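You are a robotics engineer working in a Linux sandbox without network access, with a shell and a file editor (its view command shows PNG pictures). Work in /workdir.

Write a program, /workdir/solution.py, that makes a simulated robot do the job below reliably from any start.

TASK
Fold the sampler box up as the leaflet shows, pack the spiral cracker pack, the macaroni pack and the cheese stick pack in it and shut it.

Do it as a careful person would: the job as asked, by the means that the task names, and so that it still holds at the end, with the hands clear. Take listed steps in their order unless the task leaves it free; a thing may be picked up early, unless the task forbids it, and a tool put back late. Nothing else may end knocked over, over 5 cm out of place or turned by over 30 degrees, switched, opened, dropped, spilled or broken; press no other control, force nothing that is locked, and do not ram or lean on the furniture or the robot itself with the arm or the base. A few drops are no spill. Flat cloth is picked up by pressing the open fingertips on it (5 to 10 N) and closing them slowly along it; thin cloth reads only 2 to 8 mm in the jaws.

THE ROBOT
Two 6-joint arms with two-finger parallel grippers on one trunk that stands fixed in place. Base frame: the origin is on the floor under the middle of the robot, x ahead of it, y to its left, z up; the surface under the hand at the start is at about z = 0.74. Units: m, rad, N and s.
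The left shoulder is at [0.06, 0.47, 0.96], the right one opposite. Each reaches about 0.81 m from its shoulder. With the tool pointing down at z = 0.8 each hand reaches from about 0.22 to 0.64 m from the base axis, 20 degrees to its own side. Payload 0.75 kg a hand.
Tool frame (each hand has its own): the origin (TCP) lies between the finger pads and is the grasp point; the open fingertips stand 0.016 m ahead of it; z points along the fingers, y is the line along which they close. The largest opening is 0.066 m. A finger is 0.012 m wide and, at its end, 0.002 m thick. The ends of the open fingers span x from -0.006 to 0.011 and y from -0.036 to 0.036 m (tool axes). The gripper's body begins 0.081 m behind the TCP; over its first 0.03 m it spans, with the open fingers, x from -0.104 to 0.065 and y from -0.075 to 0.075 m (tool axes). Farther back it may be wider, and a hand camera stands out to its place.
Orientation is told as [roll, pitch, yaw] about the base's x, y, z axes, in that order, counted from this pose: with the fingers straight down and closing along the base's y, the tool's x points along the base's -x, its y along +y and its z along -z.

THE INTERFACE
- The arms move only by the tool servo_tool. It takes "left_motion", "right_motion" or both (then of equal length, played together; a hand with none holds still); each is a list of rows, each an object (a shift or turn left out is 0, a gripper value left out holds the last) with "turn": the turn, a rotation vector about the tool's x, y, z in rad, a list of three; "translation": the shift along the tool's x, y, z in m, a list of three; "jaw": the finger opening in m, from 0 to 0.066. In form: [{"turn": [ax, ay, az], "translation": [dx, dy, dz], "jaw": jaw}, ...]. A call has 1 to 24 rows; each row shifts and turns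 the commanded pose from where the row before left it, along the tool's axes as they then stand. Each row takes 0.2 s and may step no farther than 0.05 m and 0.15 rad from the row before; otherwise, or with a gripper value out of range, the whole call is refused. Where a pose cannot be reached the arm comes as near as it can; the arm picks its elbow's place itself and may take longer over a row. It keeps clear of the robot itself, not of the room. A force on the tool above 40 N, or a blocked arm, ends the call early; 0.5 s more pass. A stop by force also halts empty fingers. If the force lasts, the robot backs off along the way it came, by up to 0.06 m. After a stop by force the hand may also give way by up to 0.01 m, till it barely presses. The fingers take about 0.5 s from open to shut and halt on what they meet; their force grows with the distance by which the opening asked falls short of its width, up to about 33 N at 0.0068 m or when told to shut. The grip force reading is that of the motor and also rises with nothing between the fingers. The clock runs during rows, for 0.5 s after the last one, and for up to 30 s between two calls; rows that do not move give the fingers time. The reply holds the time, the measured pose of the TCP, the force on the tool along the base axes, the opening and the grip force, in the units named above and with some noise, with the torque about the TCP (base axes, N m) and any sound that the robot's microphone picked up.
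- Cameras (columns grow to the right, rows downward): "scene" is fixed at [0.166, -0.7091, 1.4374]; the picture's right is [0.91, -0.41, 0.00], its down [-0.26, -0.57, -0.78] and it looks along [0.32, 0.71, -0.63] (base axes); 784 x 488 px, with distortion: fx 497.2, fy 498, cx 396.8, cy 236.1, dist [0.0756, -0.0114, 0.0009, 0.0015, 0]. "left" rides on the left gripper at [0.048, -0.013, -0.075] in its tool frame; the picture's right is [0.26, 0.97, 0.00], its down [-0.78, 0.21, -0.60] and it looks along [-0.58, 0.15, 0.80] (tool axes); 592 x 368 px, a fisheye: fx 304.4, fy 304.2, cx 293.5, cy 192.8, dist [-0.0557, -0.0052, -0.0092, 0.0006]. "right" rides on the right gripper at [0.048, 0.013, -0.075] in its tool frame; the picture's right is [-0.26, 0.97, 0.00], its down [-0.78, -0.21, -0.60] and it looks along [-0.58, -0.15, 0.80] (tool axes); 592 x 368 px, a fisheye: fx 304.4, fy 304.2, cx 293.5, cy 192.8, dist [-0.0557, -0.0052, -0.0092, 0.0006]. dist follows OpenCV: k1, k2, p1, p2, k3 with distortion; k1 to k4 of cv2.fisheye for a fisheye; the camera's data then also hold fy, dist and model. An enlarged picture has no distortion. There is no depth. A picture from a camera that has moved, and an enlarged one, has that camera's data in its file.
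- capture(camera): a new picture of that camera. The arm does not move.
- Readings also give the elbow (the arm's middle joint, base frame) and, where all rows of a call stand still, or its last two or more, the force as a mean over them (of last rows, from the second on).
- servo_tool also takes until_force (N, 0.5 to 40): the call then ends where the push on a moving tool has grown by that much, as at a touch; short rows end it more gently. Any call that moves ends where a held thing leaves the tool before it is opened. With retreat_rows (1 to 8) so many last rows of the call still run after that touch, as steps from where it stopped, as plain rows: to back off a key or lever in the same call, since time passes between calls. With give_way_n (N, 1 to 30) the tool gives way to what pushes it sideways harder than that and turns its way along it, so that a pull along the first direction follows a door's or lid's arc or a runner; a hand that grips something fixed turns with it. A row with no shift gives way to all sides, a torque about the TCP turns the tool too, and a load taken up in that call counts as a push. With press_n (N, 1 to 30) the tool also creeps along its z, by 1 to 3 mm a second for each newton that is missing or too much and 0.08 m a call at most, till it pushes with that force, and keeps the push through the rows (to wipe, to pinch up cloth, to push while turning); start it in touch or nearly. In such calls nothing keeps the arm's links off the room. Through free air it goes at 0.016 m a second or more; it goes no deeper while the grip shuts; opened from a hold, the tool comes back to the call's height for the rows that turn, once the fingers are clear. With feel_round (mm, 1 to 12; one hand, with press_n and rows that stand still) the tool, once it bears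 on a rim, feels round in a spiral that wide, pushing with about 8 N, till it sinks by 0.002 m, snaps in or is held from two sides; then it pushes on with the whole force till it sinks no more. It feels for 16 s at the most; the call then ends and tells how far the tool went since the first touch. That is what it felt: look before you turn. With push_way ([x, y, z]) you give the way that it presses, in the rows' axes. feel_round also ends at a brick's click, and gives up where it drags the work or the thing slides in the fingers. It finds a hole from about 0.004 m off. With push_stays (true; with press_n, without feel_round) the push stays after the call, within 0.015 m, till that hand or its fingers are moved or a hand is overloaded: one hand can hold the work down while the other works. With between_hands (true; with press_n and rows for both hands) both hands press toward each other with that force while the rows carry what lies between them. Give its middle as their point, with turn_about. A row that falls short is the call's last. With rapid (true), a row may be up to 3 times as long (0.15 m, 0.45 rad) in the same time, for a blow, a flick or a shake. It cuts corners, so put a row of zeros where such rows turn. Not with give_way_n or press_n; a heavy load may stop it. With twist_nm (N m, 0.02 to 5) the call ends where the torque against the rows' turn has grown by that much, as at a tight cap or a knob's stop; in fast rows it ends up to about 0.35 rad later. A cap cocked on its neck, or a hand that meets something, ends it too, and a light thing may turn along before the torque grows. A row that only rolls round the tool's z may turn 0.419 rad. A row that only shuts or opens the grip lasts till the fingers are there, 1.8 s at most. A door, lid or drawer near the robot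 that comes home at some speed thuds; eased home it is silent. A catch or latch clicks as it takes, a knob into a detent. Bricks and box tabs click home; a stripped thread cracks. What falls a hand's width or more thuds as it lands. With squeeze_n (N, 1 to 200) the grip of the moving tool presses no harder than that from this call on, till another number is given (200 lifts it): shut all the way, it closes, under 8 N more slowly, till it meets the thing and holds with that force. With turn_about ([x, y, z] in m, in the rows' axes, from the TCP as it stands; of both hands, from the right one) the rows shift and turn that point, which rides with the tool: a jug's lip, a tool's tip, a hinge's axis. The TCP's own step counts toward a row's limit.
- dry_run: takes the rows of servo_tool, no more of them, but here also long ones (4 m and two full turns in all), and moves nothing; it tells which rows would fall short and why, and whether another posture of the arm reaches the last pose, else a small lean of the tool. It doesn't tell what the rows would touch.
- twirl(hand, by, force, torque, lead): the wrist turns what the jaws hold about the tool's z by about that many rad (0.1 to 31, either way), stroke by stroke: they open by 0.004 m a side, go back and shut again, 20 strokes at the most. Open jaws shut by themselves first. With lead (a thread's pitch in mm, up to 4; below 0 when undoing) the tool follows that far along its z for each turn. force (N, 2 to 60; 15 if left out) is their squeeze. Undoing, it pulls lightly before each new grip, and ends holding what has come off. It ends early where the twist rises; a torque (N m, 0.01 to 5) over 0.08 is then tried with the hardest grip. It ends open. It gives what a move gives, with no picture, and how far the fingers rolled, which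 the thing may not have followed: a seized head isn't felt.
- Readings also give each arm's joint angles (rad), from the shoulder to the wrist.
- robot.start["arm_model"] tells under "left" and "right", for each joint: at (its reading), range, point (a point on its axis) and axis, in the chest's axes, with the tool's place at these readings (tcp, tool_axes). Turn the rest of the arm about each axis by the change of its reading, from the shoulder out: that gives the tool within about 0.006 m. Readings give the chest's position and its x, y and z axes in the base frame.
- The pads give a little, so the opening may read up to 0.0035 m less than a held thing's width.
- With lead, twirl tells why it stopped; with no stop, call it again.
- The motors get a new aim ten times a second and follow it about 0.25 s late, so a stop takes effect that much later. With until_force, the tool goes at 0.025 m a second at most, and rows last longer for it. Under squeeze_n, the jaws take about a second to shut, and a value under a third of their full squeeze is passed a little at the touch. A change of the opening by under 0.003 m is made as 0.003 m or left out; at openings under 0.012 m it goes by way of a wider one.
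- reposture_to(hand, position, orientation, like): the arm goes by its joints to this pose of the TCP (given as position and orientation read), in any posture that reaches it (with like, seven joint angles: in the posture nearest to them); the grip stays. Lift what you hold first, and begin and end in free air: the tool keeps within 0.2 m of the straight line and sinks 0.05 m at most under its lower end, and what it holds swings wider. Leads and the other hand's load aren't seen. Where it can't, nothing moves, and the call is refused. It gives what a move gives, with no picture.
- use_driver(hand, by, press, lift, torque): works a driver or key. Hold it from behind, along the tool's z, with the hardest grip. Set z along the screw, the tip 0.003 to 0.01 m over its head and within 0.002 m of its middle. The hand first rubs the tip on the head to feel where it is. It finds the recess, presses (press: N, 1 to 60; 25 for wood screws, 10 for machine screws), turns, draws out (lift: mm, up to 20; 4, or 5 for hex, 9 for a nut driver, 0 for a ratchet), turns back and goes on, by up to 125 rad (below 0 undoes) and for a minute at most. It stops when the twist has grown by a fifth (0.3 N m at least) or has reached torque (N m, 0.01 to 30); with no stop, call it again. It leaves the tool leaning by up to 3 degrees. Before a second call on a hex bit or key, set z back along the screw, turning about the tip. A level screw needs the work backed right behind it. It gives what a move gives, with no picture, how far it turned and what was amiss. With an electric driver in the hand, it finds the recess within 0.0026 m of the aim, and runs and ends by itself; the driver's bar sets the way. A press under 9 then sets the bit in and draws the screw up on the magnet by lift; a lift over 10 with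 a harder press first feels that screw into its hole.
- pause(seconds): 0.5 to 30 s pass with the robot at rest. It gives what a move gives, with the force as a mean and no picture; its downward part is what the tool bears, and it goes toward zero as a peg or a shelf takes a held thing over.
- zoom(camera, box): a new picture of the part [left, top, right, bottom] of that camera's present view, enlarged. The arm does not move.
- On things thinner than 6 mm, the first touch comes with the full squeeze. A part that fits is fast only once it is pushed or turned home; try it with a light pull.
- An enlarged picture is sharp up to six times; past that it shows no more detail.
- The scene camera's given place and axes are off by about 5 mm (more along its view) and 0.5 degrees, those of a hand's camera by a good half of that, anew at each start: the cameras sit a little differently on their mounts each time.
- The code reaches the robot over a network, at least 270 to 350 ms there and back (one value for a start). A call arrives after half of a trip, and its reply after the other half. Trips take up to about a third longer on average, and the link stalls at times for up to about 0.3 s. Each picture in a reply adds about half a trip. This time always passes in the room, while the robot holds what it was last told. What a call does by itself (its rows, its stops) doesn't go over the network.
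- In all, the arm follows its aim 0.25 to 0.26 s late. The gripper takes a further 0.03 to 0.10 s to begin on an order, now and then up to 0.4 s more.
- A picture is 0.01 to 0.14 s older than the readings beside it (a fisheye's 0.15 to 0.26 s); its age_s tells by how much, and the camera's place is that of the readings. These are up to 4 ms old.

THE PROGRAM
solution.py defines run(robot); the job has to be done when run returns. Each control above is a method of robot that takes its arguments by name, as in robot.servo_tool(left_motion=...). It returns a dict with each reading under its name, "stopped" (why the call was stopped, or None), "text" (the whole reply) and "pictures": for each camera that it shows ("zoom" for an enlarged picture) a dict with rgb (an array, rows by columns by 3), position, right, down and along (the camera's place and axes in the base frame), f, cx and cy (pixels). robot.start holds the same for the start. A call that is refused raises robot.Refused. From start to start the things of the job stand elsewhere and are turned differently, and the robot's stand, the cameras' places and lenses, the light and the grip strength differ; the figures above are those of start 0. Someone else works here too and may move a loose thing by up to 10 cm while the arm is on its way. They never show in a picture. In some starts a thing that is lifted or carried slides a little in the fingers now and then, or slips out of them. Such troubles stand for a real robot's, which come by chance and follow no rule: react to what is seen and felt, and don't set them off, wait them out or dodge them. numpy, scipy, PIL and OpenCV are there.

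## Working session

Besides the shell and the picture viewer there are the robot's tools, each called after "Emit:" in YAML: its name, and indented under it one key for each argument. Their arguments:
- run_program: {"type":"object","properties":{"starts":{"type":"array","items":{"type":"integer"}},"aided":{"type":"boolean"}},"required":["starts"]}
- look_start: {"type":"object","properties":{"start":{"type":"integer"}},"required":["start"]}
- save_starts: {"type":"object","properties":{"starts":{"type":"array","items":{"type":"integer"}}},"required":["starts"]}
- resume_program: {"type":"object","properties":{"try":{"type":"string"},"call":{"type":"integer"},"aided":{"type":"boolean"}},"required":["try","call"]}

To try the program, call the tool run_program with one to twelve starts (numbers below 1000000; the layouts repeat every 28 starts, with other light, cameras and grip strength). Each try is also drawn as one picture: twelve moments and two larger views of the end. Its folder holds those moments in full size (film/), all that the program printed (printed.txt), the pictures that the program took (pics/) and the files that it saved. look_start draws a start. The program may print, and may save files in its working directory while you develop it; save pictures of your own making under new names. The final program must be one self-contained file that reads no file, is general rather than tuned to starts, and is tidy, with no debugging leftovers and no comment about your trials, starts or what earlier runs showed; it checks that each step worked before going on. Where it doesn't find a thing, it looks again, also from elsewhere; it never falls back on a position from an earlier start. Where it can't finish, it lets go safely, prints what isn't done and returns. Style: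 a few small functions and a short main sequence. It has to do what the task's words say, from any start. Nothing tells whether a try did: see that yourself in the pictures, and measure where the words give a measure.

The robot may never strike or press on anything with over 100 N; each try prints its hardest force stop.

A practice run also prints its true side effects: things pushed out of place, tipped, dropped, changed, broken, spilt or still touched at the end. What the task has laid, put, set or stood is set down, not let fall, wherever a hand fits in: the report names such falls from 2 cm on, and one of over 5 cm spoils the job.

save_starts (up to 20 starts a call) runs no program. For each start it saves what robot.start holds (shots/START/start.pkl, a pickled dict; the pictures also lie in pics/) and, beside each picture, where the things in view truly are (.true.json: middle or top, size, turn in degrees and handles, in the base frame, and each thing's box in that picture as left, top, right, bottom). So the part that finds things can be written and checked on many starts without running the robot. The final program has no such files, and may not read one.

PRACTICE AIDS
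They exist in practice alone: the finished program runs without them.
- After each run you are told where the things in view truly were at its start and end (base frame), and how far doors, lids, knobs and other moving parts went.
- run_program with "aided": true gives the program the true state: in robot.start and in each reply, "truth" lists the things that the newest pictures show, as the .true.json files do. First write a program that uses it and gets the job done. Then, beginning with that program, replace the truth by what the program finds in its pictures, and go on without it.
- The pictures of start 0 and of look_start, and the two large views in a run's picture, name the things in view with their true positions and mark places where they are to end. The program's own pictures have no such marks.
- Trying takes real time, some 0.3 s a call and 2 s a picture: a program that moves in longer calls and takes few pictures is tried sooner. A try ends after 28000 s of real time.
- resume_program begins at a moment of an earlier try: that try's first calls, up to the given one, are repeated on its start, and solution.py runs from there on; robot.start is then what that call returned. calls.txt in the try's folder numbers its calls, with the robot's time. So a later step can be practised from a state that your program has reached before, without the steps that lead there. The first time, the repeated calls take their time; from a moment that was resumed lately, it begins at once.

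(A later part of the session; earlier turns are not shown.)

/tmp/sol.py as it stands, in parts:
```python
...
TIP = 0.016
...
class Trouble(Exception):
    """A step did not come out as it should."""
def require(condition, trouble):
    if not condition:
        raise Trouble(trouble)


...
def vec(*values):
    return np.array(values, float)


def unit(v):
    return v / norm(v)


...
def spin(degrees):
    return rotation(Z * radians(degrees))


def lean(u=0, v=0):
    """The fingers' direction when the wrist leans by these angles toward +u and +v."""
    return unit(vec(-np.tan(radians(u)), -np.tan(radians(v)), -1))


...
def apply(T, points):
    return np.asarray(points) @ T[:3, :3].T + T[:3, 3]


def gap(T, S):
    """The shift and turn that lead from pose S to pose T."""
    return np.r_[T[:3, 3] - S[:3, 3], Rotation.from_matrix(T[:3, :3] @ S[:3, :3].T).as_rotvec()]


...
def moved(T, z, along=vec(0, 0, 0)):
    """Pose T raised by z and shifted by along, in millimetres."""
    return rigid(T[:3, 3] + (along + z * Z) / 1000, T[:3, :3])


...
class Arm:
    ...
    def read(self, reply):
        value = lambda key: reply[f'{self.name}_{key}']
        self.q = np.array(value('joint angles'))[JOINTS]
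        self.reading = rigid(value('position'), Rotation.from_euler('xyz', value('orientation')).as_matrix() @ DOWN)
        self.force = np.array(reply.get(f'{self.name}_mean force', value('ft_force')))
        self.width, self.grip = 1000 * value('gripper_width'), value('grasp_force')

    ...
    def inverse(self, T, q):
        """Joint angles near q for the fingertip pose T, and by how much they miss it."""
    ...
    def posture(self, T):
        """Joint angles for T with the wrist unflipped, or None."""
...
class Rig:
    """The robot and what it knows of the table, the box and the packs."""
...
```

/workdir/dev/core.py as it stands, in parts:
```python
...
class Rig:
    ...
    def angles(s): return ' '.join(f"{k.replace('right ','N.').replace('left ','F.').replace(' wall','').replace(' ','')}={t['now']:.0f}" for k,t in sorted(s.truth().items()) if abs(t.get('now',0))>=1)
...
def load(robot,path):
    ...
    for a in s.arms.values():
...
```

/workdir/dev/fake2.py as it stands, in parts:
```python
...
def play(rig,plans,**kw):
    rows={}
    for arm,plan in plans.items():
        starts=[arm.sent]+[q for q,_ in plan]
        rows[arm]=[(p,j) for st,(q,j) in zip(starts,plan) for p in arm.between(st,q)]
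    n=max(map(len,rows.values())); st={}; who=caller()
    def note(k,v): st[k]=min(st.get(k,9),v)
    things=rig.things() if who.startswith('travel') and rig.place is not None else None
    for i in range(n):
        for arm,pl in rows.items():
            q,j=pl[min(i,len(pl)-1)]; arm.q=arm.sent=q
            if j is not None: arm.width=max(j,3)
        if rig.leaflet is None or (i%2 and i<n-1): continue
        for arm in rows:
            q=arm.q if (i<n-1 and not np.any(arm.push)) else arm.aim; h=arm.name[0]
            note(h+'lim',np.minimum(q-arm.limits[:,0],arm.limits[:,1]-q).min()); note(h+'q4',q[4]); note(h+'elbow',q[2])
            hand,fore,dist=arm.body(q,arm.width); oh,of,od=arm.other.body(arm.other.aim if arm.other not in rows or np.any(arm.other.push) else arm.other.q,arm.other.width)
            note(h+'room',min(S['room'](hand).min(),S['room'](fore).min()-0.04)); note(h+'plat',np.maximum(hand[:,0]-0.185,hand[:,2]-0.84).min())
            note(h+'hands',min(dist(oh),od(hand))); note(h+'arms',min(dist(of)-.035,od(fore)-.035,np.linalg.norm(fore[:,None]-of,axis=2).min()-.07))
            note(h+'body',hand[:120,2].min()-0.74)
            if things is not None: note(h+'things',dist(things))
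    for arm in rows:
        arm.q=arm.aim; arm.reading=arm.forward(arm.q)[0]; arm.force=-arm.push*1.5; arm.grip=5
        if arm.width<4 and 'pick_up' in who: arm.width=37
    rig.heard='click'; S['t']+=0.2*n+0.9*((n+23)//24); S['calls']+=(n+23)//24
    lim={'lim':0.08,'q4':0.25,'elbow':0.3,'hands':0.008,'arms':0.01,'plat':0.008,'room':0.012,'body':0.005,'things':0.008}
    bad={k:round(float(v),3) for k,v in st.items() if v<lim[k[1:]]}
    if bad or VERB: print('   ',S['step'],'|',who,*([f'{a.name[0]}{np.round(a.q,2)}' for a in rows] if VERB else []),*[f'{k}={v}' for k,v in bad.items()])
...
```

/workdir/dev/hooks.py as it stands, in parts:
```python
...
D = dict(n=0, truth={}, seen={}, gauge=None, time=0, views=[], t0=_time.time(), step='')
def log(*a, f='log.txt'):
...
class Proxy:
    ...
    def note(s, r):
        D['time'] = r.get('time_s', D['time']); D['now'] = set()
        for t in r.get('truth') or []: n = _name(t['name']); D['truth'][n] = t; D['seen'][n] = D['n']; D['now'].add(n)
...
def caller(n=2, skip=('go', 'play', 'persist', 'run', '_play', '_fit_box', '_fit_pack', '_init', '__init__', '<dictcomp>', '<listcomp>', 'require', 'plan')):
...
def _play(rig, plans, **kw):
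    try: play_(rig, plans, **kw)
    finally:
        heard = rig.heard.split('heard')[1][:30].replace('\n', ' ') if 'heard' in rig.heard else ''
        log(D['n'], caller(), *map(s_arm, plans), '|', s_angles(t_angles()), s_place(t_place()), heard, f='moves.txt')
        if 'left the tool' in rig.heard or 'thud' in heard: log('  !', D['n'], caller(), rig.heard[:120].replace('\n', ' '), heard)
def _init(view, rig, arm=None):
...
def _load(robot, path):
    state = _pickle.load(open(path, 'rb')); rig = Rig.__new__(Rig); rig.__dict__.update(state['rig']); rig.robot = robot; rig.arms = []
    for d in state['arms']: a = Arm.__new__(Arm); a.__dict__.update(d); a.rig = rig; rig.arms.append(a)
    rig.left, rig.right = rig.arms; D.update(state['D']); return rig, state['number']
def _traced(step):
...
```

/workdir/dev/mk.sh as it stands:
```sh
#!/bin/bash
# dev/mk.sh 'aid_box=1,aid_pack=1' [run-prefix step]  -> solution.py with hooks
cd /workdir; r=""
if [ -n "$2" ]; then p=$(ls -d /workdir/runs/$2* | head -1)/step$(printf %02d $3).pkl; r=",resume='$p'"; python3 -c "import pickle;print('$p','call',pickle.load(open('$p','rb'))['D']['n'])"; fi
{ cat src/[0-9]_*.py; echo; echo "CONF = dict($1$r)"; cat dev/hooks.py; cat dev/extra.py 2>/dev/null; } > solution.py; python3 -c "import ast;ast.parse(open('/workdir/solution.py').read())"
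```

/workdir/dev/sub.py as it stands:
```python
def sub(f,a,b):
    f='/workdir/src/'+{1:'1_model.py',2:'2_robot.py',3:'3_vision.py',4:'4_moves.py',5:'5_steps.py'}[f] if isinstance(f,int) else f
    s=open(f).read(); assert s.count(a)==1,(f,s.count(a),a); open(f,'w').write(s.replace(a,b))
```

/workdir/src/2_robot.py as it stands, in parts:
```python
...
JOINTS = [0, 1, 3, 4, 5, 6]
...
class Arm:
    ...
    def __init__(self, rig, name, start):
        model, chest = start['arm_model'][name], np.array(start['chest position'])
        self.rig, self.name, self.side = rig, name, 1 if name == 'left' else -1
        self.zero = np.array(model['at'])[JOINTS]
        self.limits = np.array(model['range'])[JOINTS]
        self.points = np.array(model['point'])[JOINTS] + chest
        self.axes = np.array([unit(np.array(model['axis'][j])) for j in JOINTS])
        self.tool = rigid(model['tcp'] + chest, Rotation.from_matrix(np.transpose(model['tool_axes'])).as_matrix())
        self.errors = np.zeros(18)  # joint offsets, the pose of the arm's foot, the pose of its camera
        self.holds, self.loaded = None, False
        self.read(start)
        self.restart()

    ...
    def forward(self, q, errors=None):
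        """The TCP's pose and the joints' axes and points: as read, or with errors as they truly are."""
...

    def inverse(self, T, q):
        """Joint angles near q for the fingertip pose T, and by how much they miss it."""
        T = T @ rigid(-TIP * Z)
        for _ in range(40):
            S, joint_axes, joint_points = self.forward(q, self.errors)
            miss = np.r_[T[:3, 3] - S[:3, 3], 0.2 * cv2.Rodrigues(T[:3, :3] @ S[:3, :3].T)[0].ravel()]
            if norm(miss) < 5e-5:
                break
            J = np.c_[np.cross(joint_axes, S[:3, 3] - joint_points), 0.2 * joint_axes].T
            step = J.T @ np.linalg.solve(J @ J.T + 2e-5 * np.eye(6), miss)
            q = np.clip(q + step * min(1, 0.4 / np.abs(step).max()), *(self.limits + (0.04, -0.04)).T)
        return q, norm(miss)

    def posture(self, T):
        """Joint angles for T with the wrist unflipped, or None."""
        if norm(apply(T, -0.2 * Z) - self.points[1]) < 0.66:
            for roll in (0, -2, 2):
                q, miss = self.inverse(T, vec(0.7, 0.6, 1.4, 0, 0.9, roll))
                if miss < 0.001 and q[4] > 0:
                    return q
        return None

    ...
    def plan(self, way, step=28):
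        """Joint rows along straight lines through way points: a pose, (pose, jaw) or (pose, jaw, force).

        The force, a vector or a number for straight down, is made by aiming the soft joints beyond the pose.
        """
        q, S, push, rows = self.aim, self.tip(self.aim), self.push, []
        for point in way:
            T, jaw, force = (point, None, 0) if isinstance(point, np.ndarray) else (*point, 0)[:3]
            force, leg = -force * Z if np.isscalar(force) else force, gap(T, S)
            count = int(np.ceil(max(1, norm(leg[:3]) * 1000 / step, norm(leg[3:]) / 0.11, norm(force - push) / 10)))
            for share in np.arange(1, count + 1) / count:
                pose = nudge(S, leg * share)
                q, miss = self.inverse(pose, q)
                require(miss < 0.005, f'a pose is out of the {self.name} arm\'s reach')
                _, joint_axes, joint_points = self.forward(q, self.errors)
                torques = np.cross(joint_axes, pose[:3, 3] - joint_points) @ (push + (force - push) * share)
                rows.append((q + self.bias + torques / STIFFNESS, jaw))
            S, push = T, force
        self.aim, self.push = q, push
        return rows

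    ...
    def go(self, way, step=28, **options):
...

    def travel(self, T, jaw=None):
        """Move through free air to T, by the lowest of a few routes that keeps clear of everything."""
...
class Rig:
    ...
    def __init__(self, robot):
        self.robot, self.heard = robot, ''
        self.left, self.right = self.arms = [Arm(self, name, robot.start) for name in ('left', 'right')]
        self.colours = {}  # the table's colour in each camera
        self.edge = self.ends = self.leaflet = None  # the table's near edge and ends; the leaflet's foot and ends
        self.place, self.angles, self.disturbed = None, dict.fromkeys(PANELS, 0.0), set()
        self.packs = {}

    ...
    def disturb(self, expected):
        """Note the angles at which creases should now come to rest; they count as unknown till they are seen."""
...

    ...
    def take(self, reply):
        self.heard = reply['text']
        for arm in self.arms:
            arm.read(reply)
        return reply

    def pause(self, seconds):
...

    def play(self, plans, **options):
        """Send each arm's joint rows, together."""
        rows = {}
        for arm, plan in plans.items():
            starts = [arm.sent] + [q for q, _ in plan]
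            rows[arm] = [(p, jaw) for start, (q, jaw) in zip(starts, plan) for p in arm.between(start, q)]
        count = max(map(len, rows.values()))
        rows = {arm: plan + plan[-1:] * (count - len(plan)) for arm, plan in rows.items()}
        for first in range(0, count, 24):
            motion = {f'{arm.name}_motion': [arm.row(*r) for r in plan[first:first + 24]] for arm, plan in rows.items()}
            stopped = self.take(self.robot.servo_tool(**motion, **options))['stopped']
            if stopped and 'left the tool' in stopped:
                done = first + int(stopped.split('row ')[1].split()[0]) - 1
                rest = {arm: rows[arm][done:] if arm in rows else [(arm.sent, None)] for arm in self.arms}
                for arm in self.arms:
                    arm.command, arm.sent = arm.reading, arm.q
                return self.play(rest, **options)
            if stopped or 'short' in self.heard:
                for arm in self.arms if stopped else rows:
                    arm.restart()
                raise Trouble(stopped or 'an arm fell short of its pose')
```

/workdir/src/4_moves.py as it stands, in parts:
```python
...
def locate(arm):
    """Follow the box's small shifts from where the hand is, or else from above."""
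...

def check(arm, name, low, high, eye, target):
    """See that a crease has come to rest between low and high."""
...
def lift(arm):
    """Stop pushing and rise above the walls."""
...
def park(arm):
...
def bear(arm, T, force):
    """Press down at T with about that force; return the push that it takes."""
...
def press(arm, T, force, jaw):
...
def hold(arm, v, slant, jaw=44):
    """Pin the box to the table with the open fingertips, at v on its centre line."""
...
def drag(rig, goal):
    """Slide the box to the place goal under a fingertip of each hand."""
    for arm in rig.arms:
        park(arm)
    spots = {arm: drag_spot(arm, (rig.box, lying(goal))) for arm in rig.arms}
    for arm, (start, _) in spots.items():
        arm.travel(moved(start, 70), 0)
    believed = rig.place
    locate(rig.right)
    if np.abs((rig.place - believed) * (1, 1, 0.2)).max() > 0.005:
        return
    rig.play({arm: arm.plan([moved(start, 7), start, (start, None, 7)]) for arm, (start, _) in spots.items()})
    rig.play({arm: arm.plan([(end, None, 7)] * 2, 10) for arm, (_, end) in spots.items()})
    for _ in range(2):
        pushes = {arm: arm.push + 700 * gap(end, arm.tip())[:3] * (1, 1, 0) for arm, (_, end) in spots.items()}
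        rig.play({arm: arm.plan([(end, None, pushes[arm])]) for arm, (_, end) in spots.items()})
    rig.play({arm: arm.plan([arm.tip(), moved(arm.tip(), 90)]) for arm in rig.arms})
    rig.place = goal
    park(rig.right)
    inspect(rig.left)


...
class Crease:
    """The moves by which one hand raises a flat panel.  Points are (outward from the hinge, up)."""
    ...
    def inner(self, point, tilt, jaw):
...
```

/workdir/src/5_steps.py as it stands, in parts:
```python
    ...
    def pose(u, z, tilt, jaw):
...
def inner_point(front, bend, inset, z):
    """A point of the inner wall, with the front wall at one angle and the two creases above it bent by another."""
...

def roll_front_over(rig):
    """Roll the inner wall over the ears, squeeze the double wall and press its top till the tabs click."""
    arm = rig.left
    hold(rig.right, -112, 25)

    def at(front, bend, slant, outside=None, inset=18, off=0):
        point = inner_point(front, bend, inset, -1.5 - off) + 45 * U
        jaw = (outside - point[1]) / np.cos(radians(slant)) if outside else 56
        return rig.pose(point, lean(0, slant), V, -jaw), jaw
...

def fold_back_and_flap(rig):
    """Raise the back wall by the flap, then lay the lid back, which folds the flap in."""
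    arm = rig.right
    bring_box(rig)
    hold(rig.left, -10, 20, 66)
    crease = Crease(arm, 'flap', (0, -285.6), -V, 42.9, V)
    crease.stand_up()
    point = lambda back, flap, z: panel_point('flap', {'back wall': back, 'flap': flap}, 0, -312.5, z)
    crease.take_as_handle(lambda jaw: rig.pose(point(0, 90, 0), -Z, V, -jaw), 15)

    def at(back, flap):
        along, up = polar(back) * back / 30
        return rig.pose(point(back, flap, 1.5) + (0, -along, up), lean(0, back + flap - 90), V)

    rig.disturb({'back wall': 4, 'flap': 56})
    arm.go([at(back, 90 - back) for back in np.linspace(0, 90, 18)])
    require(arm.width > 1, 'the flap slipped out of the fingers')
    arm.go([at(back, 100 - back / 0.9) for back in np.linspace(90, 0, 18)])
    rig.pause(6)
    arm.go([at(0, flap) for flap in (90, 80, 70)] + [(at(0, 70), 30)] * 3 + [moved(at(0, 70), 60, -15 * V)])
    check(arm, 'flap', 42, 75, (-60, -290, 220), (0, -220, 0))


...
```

```bash
cd /workdir && for r in 043 044; do echo == $r; tail -n +$(( $(wc -l < dev/core.py) + 1 )) runs/${r}_start13/solution.py | sed -n '/def roll_over/,/^def [a-z]*(/p;/^def run/,$p' | cut -c1-260; cut -c1-210 runs/${r}_start13/log.txt | sed -E 's/[FN]\.(back|front)ear=[0-9]+ ?//g'| head -30; done
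```

```text
== 043
199 over w=0.0361 g=0.6 [49.4 51.1 50.9] [49.3 84.5 37.1] [-5  4  5] front=91 inner=94 F.side=89 walltop=16 ([0.396, 0.051], -180.0) 
200 squeeze w=0.0127 g=23.5 [49.9 68.4 30. ] [49.9 81.1 29.8] [-6  4 10] front=90 inner=129 F.side=90 walltop=37 ([0.396, 0.05], -180.0) 
208 press w=0.0 g=25.4 [-56.6  76.2  55.7] [-56.6  76.2  55.7] [-1 -2 15] back=-1 front=90 inner=120 F.side=90 N.side=89 walltop=59 ([0.396, 0.05], 180.0) 
209 press w=0.0 g=25.6 [-56.2  76.3  55.2] [-56.2  76.3  55.2] [ -3 -10  22] back=-1 front=90 inner=120 F.side=90 N.side=89 walltop=59 ([0.396, 0.05], 180.0
210 light w=0.0083 g=14.7 [51.3 73.2 27.4] [51.3 81.5 27.3] [-2  2  8] back=-1 front=90 inner=119 F.side=90 N.side=89 walltop=61 ([0.396, 0.05], 180.0) 
211 press w=0.0 g=25.6 [-55.9  76.5  55.6] [-55.9  76.5  55.6] [-1 -7 26] back=-1 front=90 inner=118 F.side=90 N.side=89 walltop=61 ([0.396, 0.05], 180.0) 
TEXT ['heard: click, click']
212 press w=0.0 g=25.5 [-56.1  76.1  53.7] [-56.1  76.1  53.7] [-3 -4 31] back=-1 front=90 inner=100 F.side=90 N.side=89 walltop=81 ([0.396, 0.05], 180.0) 
213 press w=0.0 g=25.8 [-55.4  76.   53.4] [-55.4  76.   53.4] [-2 -5 36] back=-1 front=90 inner=98 F.side=90 N.side=89 walltop=82 ([0.396, 0.05], 180.0) 
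214 press w=0.0 g=25.8 [-56.5  76.1  52.2] [-56.5  76.1  52.2] [-2 -4 39] back=-1 front=90 inner=92 F.side=90 N.side=89 walltop=88 ([0.396, 0.05], 180.0) 
215 both w=0.0091 g=12.6 [49.8 72.9 19.1] [49.8 82.  19. ] [ 5 -5 14] front=90 inner=90 F.side=90 N.side=89 walltop=90 ([0.396, 0.05], 180.0) 
216 lighter w=0.0091 g=5.2 [43.9 79.1  8. ] [43.9 88.2  8.1] [ 3 -3  9] front=90 inner=92 F.side=90 N.side=89 walltop=88 ([0.393, 0.056], 180.0) 
SAVED pressed at call 217
221 off w=0.0658 g=0.0 [45.7 50.4 90.3] [ 45.9 116.2  91.2] [-1 -1 -3] front=89 inner=92 F.side=90 N.side=89 walltop=87 ([0.393, 0.057], 180.0) 
== 044
199 over w=0.0361 g=0.5 [49.3 51.4 51.3] [49.2 84.8 37.5] [-5  4  6] front=91 inner=93 F.side=89 walltop=16 ([0.396, 0.051], -180.0) 
200 squeeze w=0.0125 g=23.7 [50.3 68.8 29.6] [50.3 81.3 29.4] [-6  4 10] front=90 inner=129 F.side=90 walltop=38 ([0.396, 0.051], -180.0) 
206 press w=0.0 g=23.4 [-54.1  76.8  55.5] [-54.1  76.8  55.5] [ 1  1 16] back=-1 front=90 inner=120 F.side=90 N.side=89 walltop=59 ([0.396, 0.05], 180.0) 
207 light w=0.0091 g=9.7 [50.2 72.8 21.7] [50.2 81.9 21.6] [ 4 -3 13] front=90 inner=103 F.side=90 N.side=89 walltop=78 ([0.396, 0.05], 180.0) 
TEXT ['heard: click, click']
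208 press w=0.0 g=22.3 [-54.2  76.6  53.6] [-54.2  76.6  53.6] [ 2  2 24] back=-1 front=90 inner=99 F.side=90 N.side=89 walltop=81 ([0.396, 0.05], 180.0) 
210 home w=0.0 g=23.0 [-54.2  76.4  51.9] [-54.2  76.4  51.9] [-1 -4 27] front=90 inner=91 F.side=90 N.side=89 walltop=89 ([0.396, 0.05], 180.0) 
214 off w=0.066 g=0.1 [ 57.8  44.4 111.3] [ 57.3 110.4 109.9] [-1  0 -3] front=89 inner=90 F.side=90 N.side=89 walltop=89 ([0.397, 0.052], 180.0) 
220 hold t=501 | l [ -0.6 -39.    3.4] c[-12  15 -30] F[-1  3 24] | front=89 inner=90 F.side=90 N.side=89 walltop=89 ([0.397, 0.052, 0.741], 180.0) 
SAVED front at call 220
226 down w=0.0598 g=0.0 [  75.4 -226.1    1.5] [ 135.1 -226.1   -0.8] [ 6  3 30] front=89 inner=90 F.side=90 N.side=89 walltop=89 ([0.397, 0.052], 180.0) 
227 shut w=0.0481 g=9.1 [  75.2 -226.7    1.2] [ 123.2 -227.1   -0.9] [ 6  3 22] front=89 inner=90 F.side=90 N.side=89 walltop=89 ([0.397, 0.052], 180.0) 
228 roll w=0.0278 g=0.0 [  75.9 -226.3    1.9] [ 101.5 -226.2   12.8] [-5  0 25] front=89 inner=90 F.lidwing=6 F.side=90 N.side=89 walltop=89 ([0.397, 0.052], 180.0) 
229 open w=0.0655 g=0.1 [  62.8 -227.8   15.7] [ 123.1 -227.7   41.3] [ 1  2 -3] front=89 inner=90 F.lidwing=6 F.side=90 N.side=89 walltop=89 ([0.397, 0.052], 180.0) 
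231 down w=0.0595 g=0.0 [  73.9 -225.     1.8] [ 133.4 -224.7   -0.7] [ 0  0 28] front=89 inner=90 F.lidwing=6 F.side=90 N.side=89 walltop=89 ([0.397, 0.052], 180.0) 
232 shut w=0.0499 g=9.7 [  74.  -225.9    1.2] [ 123.8 -225.9   -1. ] [ 6  3 21] front=89 inner=90 F.lidwing=6 F.side=90 N.side=89 walltop=89 ([0.397, 0.052], 180.0) 
233 roll w=0.0455 g=6.6 [  76.9 -225.3    2.7] [ 118.4 -225.5   21.4] [ 8  7 15] front=89 inner=90 F.lidwing=36 F.side=90 N.side=89 walltop=89 ([0.397, 0.052], 180.0) 
234 open w=0.0655 g=0.2 [  72.5 -226.9   18.8] [ 132.4 -227.7   45.4] [ 0  1 -4] front=89 inner=90 F.lidwing=14 F.side=90 N.side=89 walltop=89 ([0.397, 0.051], 179.0) 
236 down w=0.0593 g=0.1 [  72.3 -226.     1.3] [ 131.6 -226.3   -0.8] [-2 -2 29] front=89 inner=90 F.lidwing=14 F.side=90 N.side=89 walltop=89 ([0.397, 0.051], 179.0) 
237 shut w=0.0499 g=10.4 [  72.1 -226.2    0.8] [ 121.9 -226.4   -1.1] [ 5  2 22] front=89 inner=90 F.lidwing=14 F.side=90 N.side=89 walltop=89 ([0.397, 0.051], 179.0) 
UNREACHABLE right [ 0.4879 -0.1738  0.7553] 0.0042 [ 0.71  0.62  1.83 -0.88  0.26  3.01]
238 roll w=0.0398 g=7.8 [  80.2 -226.9    3.4] [ 114.5 -226.1   23.6] [10  7 13] front=89 inner=90 F.lidwing=48 F.side=90 N.side=89 walltop=89 ([0.397, 0.051], 179.0) 
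UNREACHABLE right [ 0.4907 -0.1753  0.7535] 0.005 [ 0.71  0.63  1.82 -0.91  0.25  3.01]
239 open w=0.066 g=0.2 [  75.9 -228.8   18.4] [ 132.5 -227.8   52.4] [ 2  4 -3] front=89 inner=90 F.lidwing=22 F.side=90 N.side=89 walltop=89 ([0.397, 0.051], 179.0) 
241 beside w=0.066 g=0.0 [  65.9 -224.5    8.5] [ 131.9 -224.4    8.3] [-5 -3  1] front=89 inner=90 F.lidwing=22 F.side=90 N.side=89 walltop=89 ([0.397, 0.051], 179.0) 
242 up w=0.066 g=0.1 [  21.5 -225.7   28.3] [  87.5 -226.    28.4] [ 9  5 -2] front=89 inner=90 F.lidwing=82 F.side=90 N.side=89 walltop=89 ([0.396, 0.051], 179.0) 
244 top 174 F=13 w=0.066 g=0.0 [ -18.8 -227.8   13.2] [  46.8 -227.5    6.1] [5 1 7] front=89 inner=90 F.lidwing=172 F.side=90 N.side=89 walltop=89 ([0.396, 0.051], 179.0) 
246 back w=0.066 g=0.1 [  26.  -226.1   70.7] [  92.  -225.9   70.2] [ 0  0 -4] front=89 inner=90 F.lidwing=102 F.side=90 N.side=89 walltop=89 ([0.396, 0.051], 179.0) 
252 down w=0.059 g=0.1 [-133.1 -226.9   -1.1] [ -74.2 -227.     1.4] [ 0  0 28] front=89 inner=90 F.side=90 N.side=89 walltop=89 ([0.396, 0.051], 179.0) 
253 shut w=0.0504 g=9.9 [-124.9 -227.4   -0.9] [ -74.5 -227.5    0.9] [-6 -6 31] front=89 inner=90 F.side=90 N.side=89 walltop=89 ([0.396, 0.051], 179.0) 
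```

```bash
cd /workdir && cat > /tmp/t.py <<'E'
import sys; sys.argv=['x']
exec(open('/workdir/dev/fake2.py').read())
class R: start=pickle.load(open('/workdir/shots/7/start.pkl','rb'))
rig=Rig(R); print(rig.left.limits.T, rig.right.limits.T)
st=pickle.load(open('/workdir/runs/056_start7/step03.pkl','rb'))
for a,d in zip(rig.arms,st['arms']): a.errors=d['errors']; print(np.round(a.errors,3))
st=pickle.load(open('/workdir/runs/056_start0/step03.pkl','rb'))
for d in st['arms']: print(np.round(d['errors'],3))
rig.place=vec(.370,.038,np.radians(2.8)); c=Crease(rig.left,'far side',(86.5,45),U,51.5,-U,8.5)
q=rig.left.posture(c.inner((-8,3.5),0,60))
for t in (0,10,20,24,30): q,m=rig.left.inverse(c.inner((-8,3.5),t,56),q); print(t,np.round(q,2),round(m,4))
E
python3 /tmp/t.py; grep -n "" runs/056_start7/moves.txt | sed -n 52,135p | sed -E 's/^[0-9]+://' | cut -c1-150 | grep -v "travel" | head -64
```

```text
[[-3.05433 -1.81514  0.03491 -3.05433 -1.8326  -3.05433]
 [ 3.05433  1.22173  3.10669  3.05433  2.19911  3.05433]] [[-3.05433 -1.81514  0.03491 -3.05433 -1.8326  -3.05433]
 [ 3.05433  1.22173  3.10669  3.05433  2.19911  3.05433]]
[ 0.007  0.005 -0.013 -0.004 -0.005 -0.021  0.001  0.001  0.001  0.004
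 -0.001 -0.    -0.001  0.001  0.    -0.004 -0.004  0.   ]
[-0.012  0.011  0.002  0.026  0.003  0.012  0.001 -0.001  0.001  0.004
 -0.007 -0.     0.002 -0.001 -0.004 -0.006  0.001  0.   ]
[ 0.006 -0.012 -0.004 -0.007 -0.036  0.106 -0.    -0.002 -0.     0.007
  0.008 -0.    -0.001 -0.002  0.004 -0.     0.002 -0.   ]
[ 0.032 -0.004 -0.004 -0.115 -0.005 -0.053  0.001  0.003  0.    -0.011
  0.003  0.     0.001  0.003  0.    -0.002 -0.005 -0.001]
0 [0.7  0.91 1.14 0.14 1.   2.28] 0.0
10 [ 0.75  0.82  1.32 -0.02  0.78  2.4 ] 0.0
20 [ 0.8   0.76  1.47 -0.28  0.6   2.63] 0.0
24 [ 0.83  0.74  1.52 -0.43  0.54  2.77] 0.0
30 [ 0.86  0.72  1.59 -0.7   0.49  3.01] 0.0058
80 pick_up:1103<set_aside l[200 219 47] e[-0 1 -0] F[0 0 0] w37.2 g12 |  (346,78,12.4) 
81 set_down:1113<set_aside l[200 219 14] e[0 1 1] F[1 0 2] w37.2 g13 |  (346,78,12.4) 
82 set_down:1114<set_aside l[200 219 13] e[-0 1 -0] F[-0 0 2] w42.2 g0 |  (346,78,12.4) 
83 set_aside:1137<clear_way l[200 219 96] e[0 -0 -1] F[-1 -0 -3] w60.2 g0 |  (346,78,12.4) 
  fit 89 locate:784<drag ok (347,78,12.3) err [ 0.6 -0.1 -0.1] 
90 drag:938<bring_box l[0 162 5] e[1 2 1] F[1 1 17] w0.0 g26 r[-1 -200 3] e[-1 -0 -1] F[2 0 15] w0.0 g26 |  (346,78,12.4) 
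91 drag:939<bring_box l[41 113 5] e[-5 4 1] F[-9 14 24] w0.0 g26 r[-32 -247 3] e[-1 -3 -1] F[2 -0 4] w0.0 g26 |  (368,37,3.1) 
92 drag:942<bring_box l[52 106 8] e[6 -3 4] F[-2 2 2] w0.0 g26 r[-35 -239 4] e[-4 4 0] F[-4 -3 0] w0.0 g26 |  (370,37,2.8) 
93 drag:942<bring_box l[49 108 5] e[3 -1 1] F[5 -3 10] w0.0 g26 r[-27 -248 4] e[3 -4 1] F[-4 -2 0] w0.0 g25 |  (370,37,2.8) 
94 drag:943<bring_box l[49 108 96] e[0 0 1] F[-1 -0 -3] w0.0 g26 r[-29 -248 94] e[-1 0 0] F[-1 -1 -3] w0.0 g25 |  (370,37,2.8) 
  fit 97 inspect:769<drag ok (370,36,2.9) err [-0.4 -0.9  0. ] 
100 press:896<hold r[-2 -50 11] e[-2 0 0] F[1 -0 2] w38.1 g0 |  (370,37,2.8) 
101 settle:381<press r[1 -50 10] e[1 -0 -0] F[1 1 1] w38.1 g0 |  (370,37,2.8) 
102 bear:885<press r[1 -51 3] e[1 -1 -0] F[-2 -2 24] w38.1 g0 |  (370,37,2.8) 
  fit 104 locate:784<stand_up ok (370,38,2.8) err [-0.3  0.7  0. ] 
105 pinch:1005<break_in l[111 43 10] e[-0 -2 0] F[-4 3 1] w66.0 g0 |  (370,37,2.8) 
106 settle:381<pinch l[111 46 8] e[-0 1 -1] F[3 -4 0] w66.0 g0 |  (370,37,2.8) 
107 settle:381<pinch l[111 45 8] e[-0 0 -1] F[3 -4 -2] w66.0 g0 |  (370,37,2.8) 
108 settle:381<pinch l[112 45 8] e[0 0 -1] F[6 -7 -2] w66.0 g0 |  (370,37,2.8) 
109 bear:885<pinch l[111 46 2] e[-0 1 0] F[-1 1 30] w66.0 g0 |  (370,37,2.8) 
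110 pinch:1008<break_in l[110 47 3] e[2 2 1] F[6 -5 22] w61.9 g9 |  (370,37,2.8) 
111 pinch:1009<break_in l[105 48 16] e[1 3 1] F[3 -4 23] w57.1 g10 | F=30 (370,37,2.8) 
112 pinch:1012<break_in l[107 49 36] e[-2 1 -2] F[-1 0 -4] w66.0 g0 | F=10 (370,37,2.8) 
  fit 113 locate:784<break_in FAIL (370,38,2.8) err [-0.3  0.7  0. ] 
114 pinch:1005<break_in l[111 46 10] e[-0 1 1] F[-7 6 2] w66.0 g0 | F=10 (370,38,2.8) 
115 bear:885<pinch l[111 46 3] e[-0 1 1] F[-2 0 29] w66.0 g0 | F=10 (370,38,2.8) 
116 pinch:1008<break_in l[108 46 3] e[0 1 0] F[5 -4 24] w58.5 g9 | F=10 (370,38,2.8) 
  TROUBLE 116 a pose is out of the left arm's reach plan:337<pinch:1009<break_in:1020<stand_up:1033<fold_side:1205 | F=10
117 withdraw:1408<<module> l[110 45 5] e[2 -1 2] F[-1 1 -2] w66.0 g0 | F=10 (370,38,2.8) 
118 withdraw:1409<<module> l[108 54 40] e[-1 2 -3] F[7 -7 -3] w66.0 g0 | F=10 (370,38,2.8) 
119 lift:873<park l[108 55 93] e[0 2 -2] F[-0 -0 -4] w66.0 g0 | F=10 (370,38,2.8) 
121 withdraw:1408<<module> r[1 -51 4] e[1 1 1] F[-1 -1 -2] w38.1 g0 | F=10 (370,38,2.9) 
122 withdraw:1409<<module> r[0 -67 38] e[0 -2 -3] F[5 4 -2] w38.1 g0 | F=10 (370,38,2.9) 
123 lift:873<park r[1 -69 91] e[0 -2 -4] F[-1 -0 -4] w38.1 g0 | F=10 (370,38,2.9) 
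  fit 126 inspect:769<<module> ok (371,38,3.2) err [ 1.  -0.5  0.4] 
  fit 126 inspect:776<<module> ok (371,38,3.2) err [ 1.  -0.5  0.3] F=13/10
  fit 130 locate:784<drag ok (370,38,2.9) err [ 0.1 -0.3  0. ] 
131 drag:938<bring_box l[-2 163 5] e[-2 4 1] F[1 2 13] w0.9 g0 r[0 -199 3] e[-2 1 -0] F[2 -0 16] w0.0 g19 |  (370,38,2.9) 
132 drag:939<bring_box l[2 159 5] e[-5 4 1] F[-8 5 16] w0.9 g0 r[-9 -204 3] e[3 -1 -0] F[7 3 2] w0.0 g18 |  (370,34,1.4) 
133 drag:942<bring_box l[10 156 7] e[4 1 4] F[-2 1 0] w0.9 g0 r[-10 -204 3] e[2 -1 -0] F[7 1 8] w0.0 g18 |  (370,34,1.0) 
134 drag:942<bring_box l[7 158 5] e[0 2 1] F[4 0 5] w0.9 g0 r[-12 -204 3] e[-0 -0 -0] F[3 -1 12] w0.0 g18 |  (369,34,0.9) 
135 drag:943<bring_box l[6 159 95] e[-1 2 0] F[-1 0 -4] w0.9 g0 r[-12 -205 94] e[0 -1 1] F[-0 -1 -3] w0.0 g18 |  (368,34,1.0) 
  fit 138 inspect:769<drag ok (369,34,1.0) err [ 0.6 -0.6  0.1] 
141 press:896<hold r[-2 -49 12] e[-2 1 1] F[1 2 1] w38.1 g0 | F=10 (368,34,1.0) 
142 settle:381<press r[1 -51 10] e[1 -1 -0] F[-4 -6 2] w38.1 g0 | F=10 (368,34,1.0) 
143 bear:885<press r[2 -51 3] e[2 -1 -0] F[1 1 28] w37.7 g0 | F=10 (368,34,1.0) 
  fit 145 locate:784<stand_up ok (369,35,0.9) err [ 0.5  0.5 -0.1] 
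146 pinch:1005<break_in l[110 46 10] e[-2 1 1] F[-8 6 2] w66.0 g0 | F=10 (368,34,1.0) 
147 settle:381<pinch l[111 43 12] e[-0 -2 3] F[-7 6 1] w66.0 g0 | F=10 (368,34,1.0) 
148 settle:381<pinch l[112 46 9] e[1 1 -0] F[-6 4 1] w66.0 g0 | F=10 (368,34,1.0) 
149 settle:381<pinch l[113 45 9] e[1 0 -0] F[-1 1 1] w66.0 g0 | F=10 (368,34,1.0) 
150 bear:885<pinch l[113 45 3] e[2 -0 1] F[0 1 30] w66.0 g0 | F=10 (368,34,1.0) 
151 pinch:1008<break_in l[108 45 3] e[1 -0 0] F[6 -5 24] w57.1 g6 | F=10 (368,34,1.0) 
152 pinch:1009<break_in l[105 45 15] e[1 -0 1] F[3 -5 25] w54.6 g9 | F=41 (368,34,1.0) 
153 pinch:1012<break_in l[109 46 34] e[0 2 -3] F[0 -1 -4] w63.4 g0 | F=15 (368,34,1.0) 
  fit 154 locate:784<break_in FAIL (369,35,0.9) err [ 0.5  0.5 -0.1] 
155 pinch:1005<break_in l[111 46 8] e[-0 1 -1] F[-6 6 2] w63.4 g0 | F=15 (368,34,1.0) 
156 settle:381<pinch l[115 46 8] e[3 1 -1] F[-2 2 -0] w63.4 g0 | F=15 (368,34,1.0) 
157 settle:381<pinch l[111 45 9] e[-1 -0 0] F[-1 2 -2] w63.4 g0 | F=15 (368,34,1.0) 
158 bear:885<pinch l[110 44 2] e[-1 -1 0] F[-6 6 30] w64.4 g0 | F=15 (368,34,1.0) 
159 pinch:1008<break_in l[107 45 2] e[-0 -0 0] F[7 -5 22] w57.8 g5 | F=15 (368,34,1.0) 
160 pinch:1009<break_in l[102 45 17] e[-0 -0 -0] F[6 -5 18] w50.3 g8 | F=54 (368,34,1.0) 
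161 pinch:1012<break_in l[105 46 38] e[-1 1 -1] F[1 -1 -4] w65.8 g0 | F=24 (368,34,1.1) 
  fit 162 locate:784<break_in FAIL (368,34,1.0) err [ 0.   0.  -0.1] 
```

```bash
cd /workdir && python3 - <<'E'
import sys; sys.path.insert(0,'dev')
from sub import sub
s=open('src/2_robot.py').read()
a=s.index('    def inverse(self, T, q):'); b=s.index('    def posture(self, T):')
sub(2,s[a:b],'''    def inverse(self, T, q, weight=0.2):
        """Joint angles near q for the fingertip pose T, and the shift and turn by which they miss it."""
        weights = np.repeat([1, weight], 3)
        for _ in range(40):
            S, joint_axes, joint_points = self.forward(q, self.errors)
            tip = apply(S, TIP * Z)
            miss = np.r_[T[:3, 3] - tip, cv2.Rodrigues(T[:3, :3] @ S[:3, :3].T)[0].ravel()]
            J = (np.c_[np.cross(joint_axes, tip - joint_points), joint_axes] * weights).T
            solve = lambda J: np.linalg.solve(J.T @ J + 2e-5 * np.eye(6), J.T @ (miss * weights))
            step = solve(J)
            step = solve(J * ~((q <= self.limits[0]) & (step < 0) | (q >= self.limits[1]) & (step > 0)))
            if np.abs(step).max() < 2e-4:
                break
            q = np.clip(q + step * min(1, 0.4 / np.abs(step).max()), *self.limits)
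        return q, miss

''')
sub(2,"self.limits = np.array(model['range'])[JOINTS]","self.limits = (np.array(model['range'])[JOINTS] + (0.05, -0.05)).T\n        self.limits[0, 2] = 0.3  # the elbow stays bent")
sub(2,"if miss < 0.001 and q[4] > 0:","if norm(miss) < 0.003 and q[4] > 0:")
sub(2,"""                q, miss = self.inverse(pose, q)
                require(miss < 0.005, f'a pose is out of the {self.name} arm\\'s reach')
""","""                q, miss = self.inverse(pose, q, 0.04)
                require(norm(miss[3:]) < 0.15, f'a pose is out of the {self.name} arm\\'s reach')
""")
sub(2,"self.robot, self.heard = robot, ''","self.robot, self.clicks = robot, 0")
sub(2,"        self.heard = reply['text']\n","        self.clicks += reply['text'].count('click')\n")
sub(2,"""            stopped = self.take(self.robot.servo_tool(**motion, **options))['stopped']
""","""            reply = self.take(self.robot.servo_tool(**motion, **options))
            stopped = reply['stopped']
""")
sub(2,"if stopped or 'short' in self.heard:","if stopped or 'short' in reply['text']:")
s=open('src/4_moves.py').read()
a=s.index("    rig.play({arm: arm.plan([(end, None, 7)] * 2, 10)"); b=s.index("    rig.play({arm: arm.plan([arm.tip(), moved(arm.tip(), 90)])")
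sub(4,s[a:b],"""    rig.play({arm: arm.plan([(end, None, 4.5 * unit(gap(end, start)[:3] + 1e-6) - 9 * Z)] * 3, 10)
              for arm, (start, end) in spots.items()})
""")
s=open('src/5_steps.py').read()
a=s.index("def roll_front_over(rig):"); b=s.index("def fold_back_and_flap(rig):")
sub(5,s[a:b],'''def press_tabs_home(rig):
    """Press on the crest of the double wall while the left hand eases its squeeze.  True if the tabs click."""
    left, right = rig.arms
    grip, clicks = left.tip(), rig.clicks
    middle = 1000 * (inv(rig.box) @ grip)[1, 3]
    for v in middle - vec(2.5, 5.5, -0.5):
        crest = rig.pose((-55, v, 57), lean(-22, -25), spin(315) @ V)
        press(right, crest, 16, 0)
        left.go([(grip, 0, 6)] * 4, squeeze_n=5)
        bear(right, crest, 28)
        rig.pause(1)
        if rig.clicks > clicks:
            left.go([(left.tip(), 0)] + [(left.tip(), 66)] * 3, squeeze_n=200)
            bear(right, crest, 26)
            return True
        left.go([(grip, 0, 3)] * 4, squeeze_n=200)
        right.go([right.tip(), moved(crest, 50)])
    return False


def roll_front_over(rig):
    """Roll the inner wall over the ears, squeeze the double wall and lock it with its tabs."""
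    arm = rig.left
    hold(rig.right, -112, 25)
    first = min(rig.angles['front wall'] + 2, 68), rig.angles['wall top'] + rig.angles['inner wall']

    def at(front, bend, slant, outside=None, inset=18, off=0):
        point = inner_point(front, max(bend, first[1]), inset, -1.5 - off) + 45 * U
        jaw = (outside - point[1]) / np.cos(radians(slant)) if outside else 56
        return rig.pose(point, lean(0, slant), V, -jaw), jaw

    arm.travel(moved(at(*first, 25, off=14)[0], 50), 56)
    locate(arm)
    arm.go([at(*first, 25, off=14)])
    rig.disturb({'front wall': 50, 'wall top': 34, 'inner wall': 75})
    arm.go([at(*first, 25), at(70, 48, 25), at(85, 70, 25), at(90, 90, 25, 98), at(90, 105, 25, 90),
            at(90, 120, 22, 85)], 12)
    wall = rig.pose((45, 83.5, 20), lean(10, 0), V, 10)
    arm.go([at(90, 135, 18, 84, 16), at(90, 150, 12, 84, 14), at(90, 165, 5, 84, 14), (wall, 12)] + [(wall, 0)] * 3,
           5, squeeze_n=200)
    for _ in range(4):
        arm.go([(arm.tip(), 0, 3)] * 6)
        if arm.width < 10.5:
            break
    lift(rig.right)
    locked = arm.width < 14 and press_tabs_home(rig)
    park(rig.right)
    if not locked:
        arm.go([(arm.tip(), jaw) for jaw in (20, 35, 50, 66, 66)] + [moved(arm.tip(), 70, 15 * V)])
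        raise Trouble('the tabs do not click home')
    rig.angles.update({'front wall': 89, 'wall top': 89, 'inner wall': 91})
    rig.disturbed -= {'wall top', 'inner wall'}
    check(arm, 'front wall', 84, 96, (0, 20, 230), (0, 30, 0))


''')
sub('dev/hooks.py',"""        heard = rig.heard.split('heard')[1][:30].replace('\\n', ' ') if 'heard' in rig.heard else ''
""","""        heard = D['text'].split('heard')[1][:30].replace('\\n', ' ') if 'heard' in D['text'] else ''
""")
sub('dev/hooks.py',"if 'left the tool' in rig.heard or 'thud' in heard: log('  !', D['n'], caller(), rig.heard[:120]","if 'left the tool' in D['text'] or 'thud' in heard: log('  !', D['n'], caller(), D['text'][:120]")
sub('dev/hooks.py',"D['now'] = set()","D['now'] = set(); D['text'] = r.get('text', '')")
sub('dev/hooks.py',"    rig.left, rig.right = rig.arms; D.update","    rig.__dict__.setdefault('clicks', 0)\n    for a in rig.arms:\n        if a.limits.shape != (2, 6): a.limits = (a.limits + (0.05, -0.05)).T; a.limits[0, 2] = 0.3\n    rig.left, rig.right = rig.arms; D.update")
sub('dev/fake2.py',"np.minimum(q-arm.limits[:,0],arm.limits[:,1]-q).min())","np.minimum(q-arm.limits[0],arm.limits[1]-q).min()+0.05)")
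sub('dev/fake2.py',"rig.heard='click'","rig.clicks+=1")
E
python3 dev/fake2.py 0 7 | cut -c1-150; dev/mk.sh 'aid_box=1,aid_pack=1' 056_start0 9
```

```text
START 0
    place [0.387 0.034 0.   ] edge 0.305
    put the spiral cracker pack in | lift:878<look<find_pack llim=0.069
  robot 883s calls 302 pics 59 cpu 6s
START 7
    moved cheese stick pack [ 0.37 -0.41]
    moved spiral cracker pack [0.49  0.335]
    fold the far side up | pinch:1008<break_in<stand_up lroom=0.009
    fold the far side up | bear:890<pinch<break_in lroom=0.008
    fold the far side up | pinch:1011<break_in<stand_up lroom=0.011
    fold the far side up | pinch:1008<break_in<stand_up lroom=0.009
    fold the far side up | bear:890<pinch<break_in lroom=0.008
    fold the far side up | pinch:1011<break_in<stand_up lroom=0.011
    place [0.364 0.034 0.   ] edge 0.205
    roll the inner wall over | roll_front_over:1305 lroom=0.01
    roll the inner wall over | roll_front_over:1308 lroom=0.01
    roll the inner wall over | press_tabs_home:1275<roll_front_over lroom=0.01
    roll the inner wall over | press_tabs_home:1279<roll_front_over lroom=0.01
    roll the inner wall over | lift:878<look<inspect lroom=0.01
  robot 915s calls 323 pics 63 cpu 7s
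/workdir/runs/056_start0/step09.pkl call 285
```

Emit:
resume_program:
  try: "runs/056_start0"
  call: 285
  aided: true

```text
start 0: the program ran to its end; ended at 859 s after 94 calls; force stops 0; side effects: sampler inner is still touched; picture: runs/057_start0/film.png
truly, at the start (base frame, m): sampler box middle [0.502, 0.015, 0.741], turned 178.0 degrees; spiral cracker pack middle [0.637, 0.355, 0.754], turned -7.0 degrees; sampler box inside top [0.502, 0.014, 0.743], turned 178.0 degrees; macaroni pack middle [0.499, 0.334, 0.754], turned 33.0 degrees; cheese stick pack middle [0.508, -0.405, 0.754], turned -83.0 degrees; sampler box right back ear middle [0.387, -0.088, 0.741], turned to 0.0 degrees (shut 90.0, open 0.0); sampler box right lid wing middle [0.395, -0.194, 0.741], turned to 0.0 degrees (shut 90.0, open 0.0); sampler box right side middle [0.39, 0.018, 0.741], turned to 0.0 degrees (shut 90.0, open 0.0); sampler box inner wall middle [0.506, 0.18, 0.741], turned to -0.0 degrees (shut 90.0, open 0.0); sampler box right front ear middle [0.393, 0.126, 0.741], turned to -0.0 degrees (shut 90.0, open 0.0); sampler box wall top middle [0.506, 0.152, 0.741], turned to -0.0 degrees (shut 90.0, open 0.0); sampler box back wall middle [0.499, -0.092, 0.741], turned to -0.0 degrees (shut 90.0, open 0.0); sampler box front wall middle [0.505, 0.123, 0.741], turned to -0.0 degrees (shut 90.0, open 0.0); sampler box lid middle [0.496, -0.194, 0.741], turned to 0.0 degrees (shut 90.0, open 0.0); sampler box lid flap middle [0.494, -0.291, 0.741], turned to 0.0 degrees (shut 90.0, open 0.0); sampler box leaflet middle [0.689, -0.097, 0.89], turned -91.0 degrees
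truly, at the end (base frame, m): sampler box middle [0.398, 0.019, 0.741], turned 178.0 degrees; spiral cracker pack middle [0.637, 0.355, 0.754], turned -7.0 degrees; sampler box inside top [0.398, 0.017, 0.743], turned 178.0 degrees; macaroni pack middle [0.499, 0.334, 0.754], turned 33.0 degrees; cheese stick pack middle [0.508, -0.405, 0.754], turned -83.0 degrees; sampler box right front ear middle [0.344, 0.093, 0.766], turned to 101.9 degrees (shut 90.0, open 0.0); sampler box left front ear middle [0.458, 0.089, 0.766], turned to 101.8 degrees (shut 90.0, open 0.0); sampler box inner wall middle [0.401, 0.099, 0.792], turned to 95.8 degrees (shut 90.0, open 0.0); sampler box wall top middle [0.402, 0.124, 0.79], turned to 25.2 degrees (shut 90.0, open 0.0); sampler box front wall middle [0.401, 0.112, 0.764], turned to 61.8 degrees (shut 90.0, open 0.0); sampler box right side middle [0.313, 0.021, 0.767], turned to 92.0 degrees (shut 90.0, open 0.0); sampler box left side middle [0.484, 0.016, 0.767], turned to 92.0 degrees (shut 90.0, open 0.0); sampler box right back ear middle [0.339, -0.056, 0.766], turned to 92.8 degrees (shut 90.0, open 0.0); sampler box left back ear middle [0.453, -0.06, 0.766], turned to 92.9 degrees (shut 90.0, open 0.0); sampler box back wall middle [0.395, -0.089, 0.742], turned to -0.0 degrees (shut 90.0, open 0.0); sampler box right lid wing middle [0.29, -0.19, 0.742], turned to 0.3 degrees (shut 90.0, open 0.0)
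truly, parts that move: sampler box right back ear turns from 90 (shut) to 0 (open) degrees: 0 at the start, -76.6 to 157.7 on the way, 92.8 at the end; sampler box right lid wing turns from 90 (shut) to 0 (open) degrees: 0 at the start, 0 to 0.4 on the way, 0.3 at the end; sampler box right side turns from 90 (shut) to 0 (open) degrees: 0 at the start, 0 to 160.4 on the way, 92 at the end; sampler box inner wall turns from 90 (shut) to 0 (open) degrees: -0 at the start, -0 to 132.5 on the way, 95.8 at the end; sampler box right front ear turns from 90 (shut) to 0 (open) degrees: -0 at the start, -76.7 to 159.1 on the way, 101.9 at the end; sampler box wall top turns from 90 (shut) to 0 (open) degrees: -0 at the start, -7.2 to 70.9 on the way, 25.2 at the end; sampler box back wall turns from 90 (shut) to 0 (open) degrees: -0 at the start, -4.9 to 2.1 on the way, -0 at the end; sampler box front wall turns from 90 (shut) to 0 (open) degrees: -0 at the start, -8.3 to 91.1 on the way, 61.8 at the end
stopped row 1 steps farther than a row can; nothing moved
```

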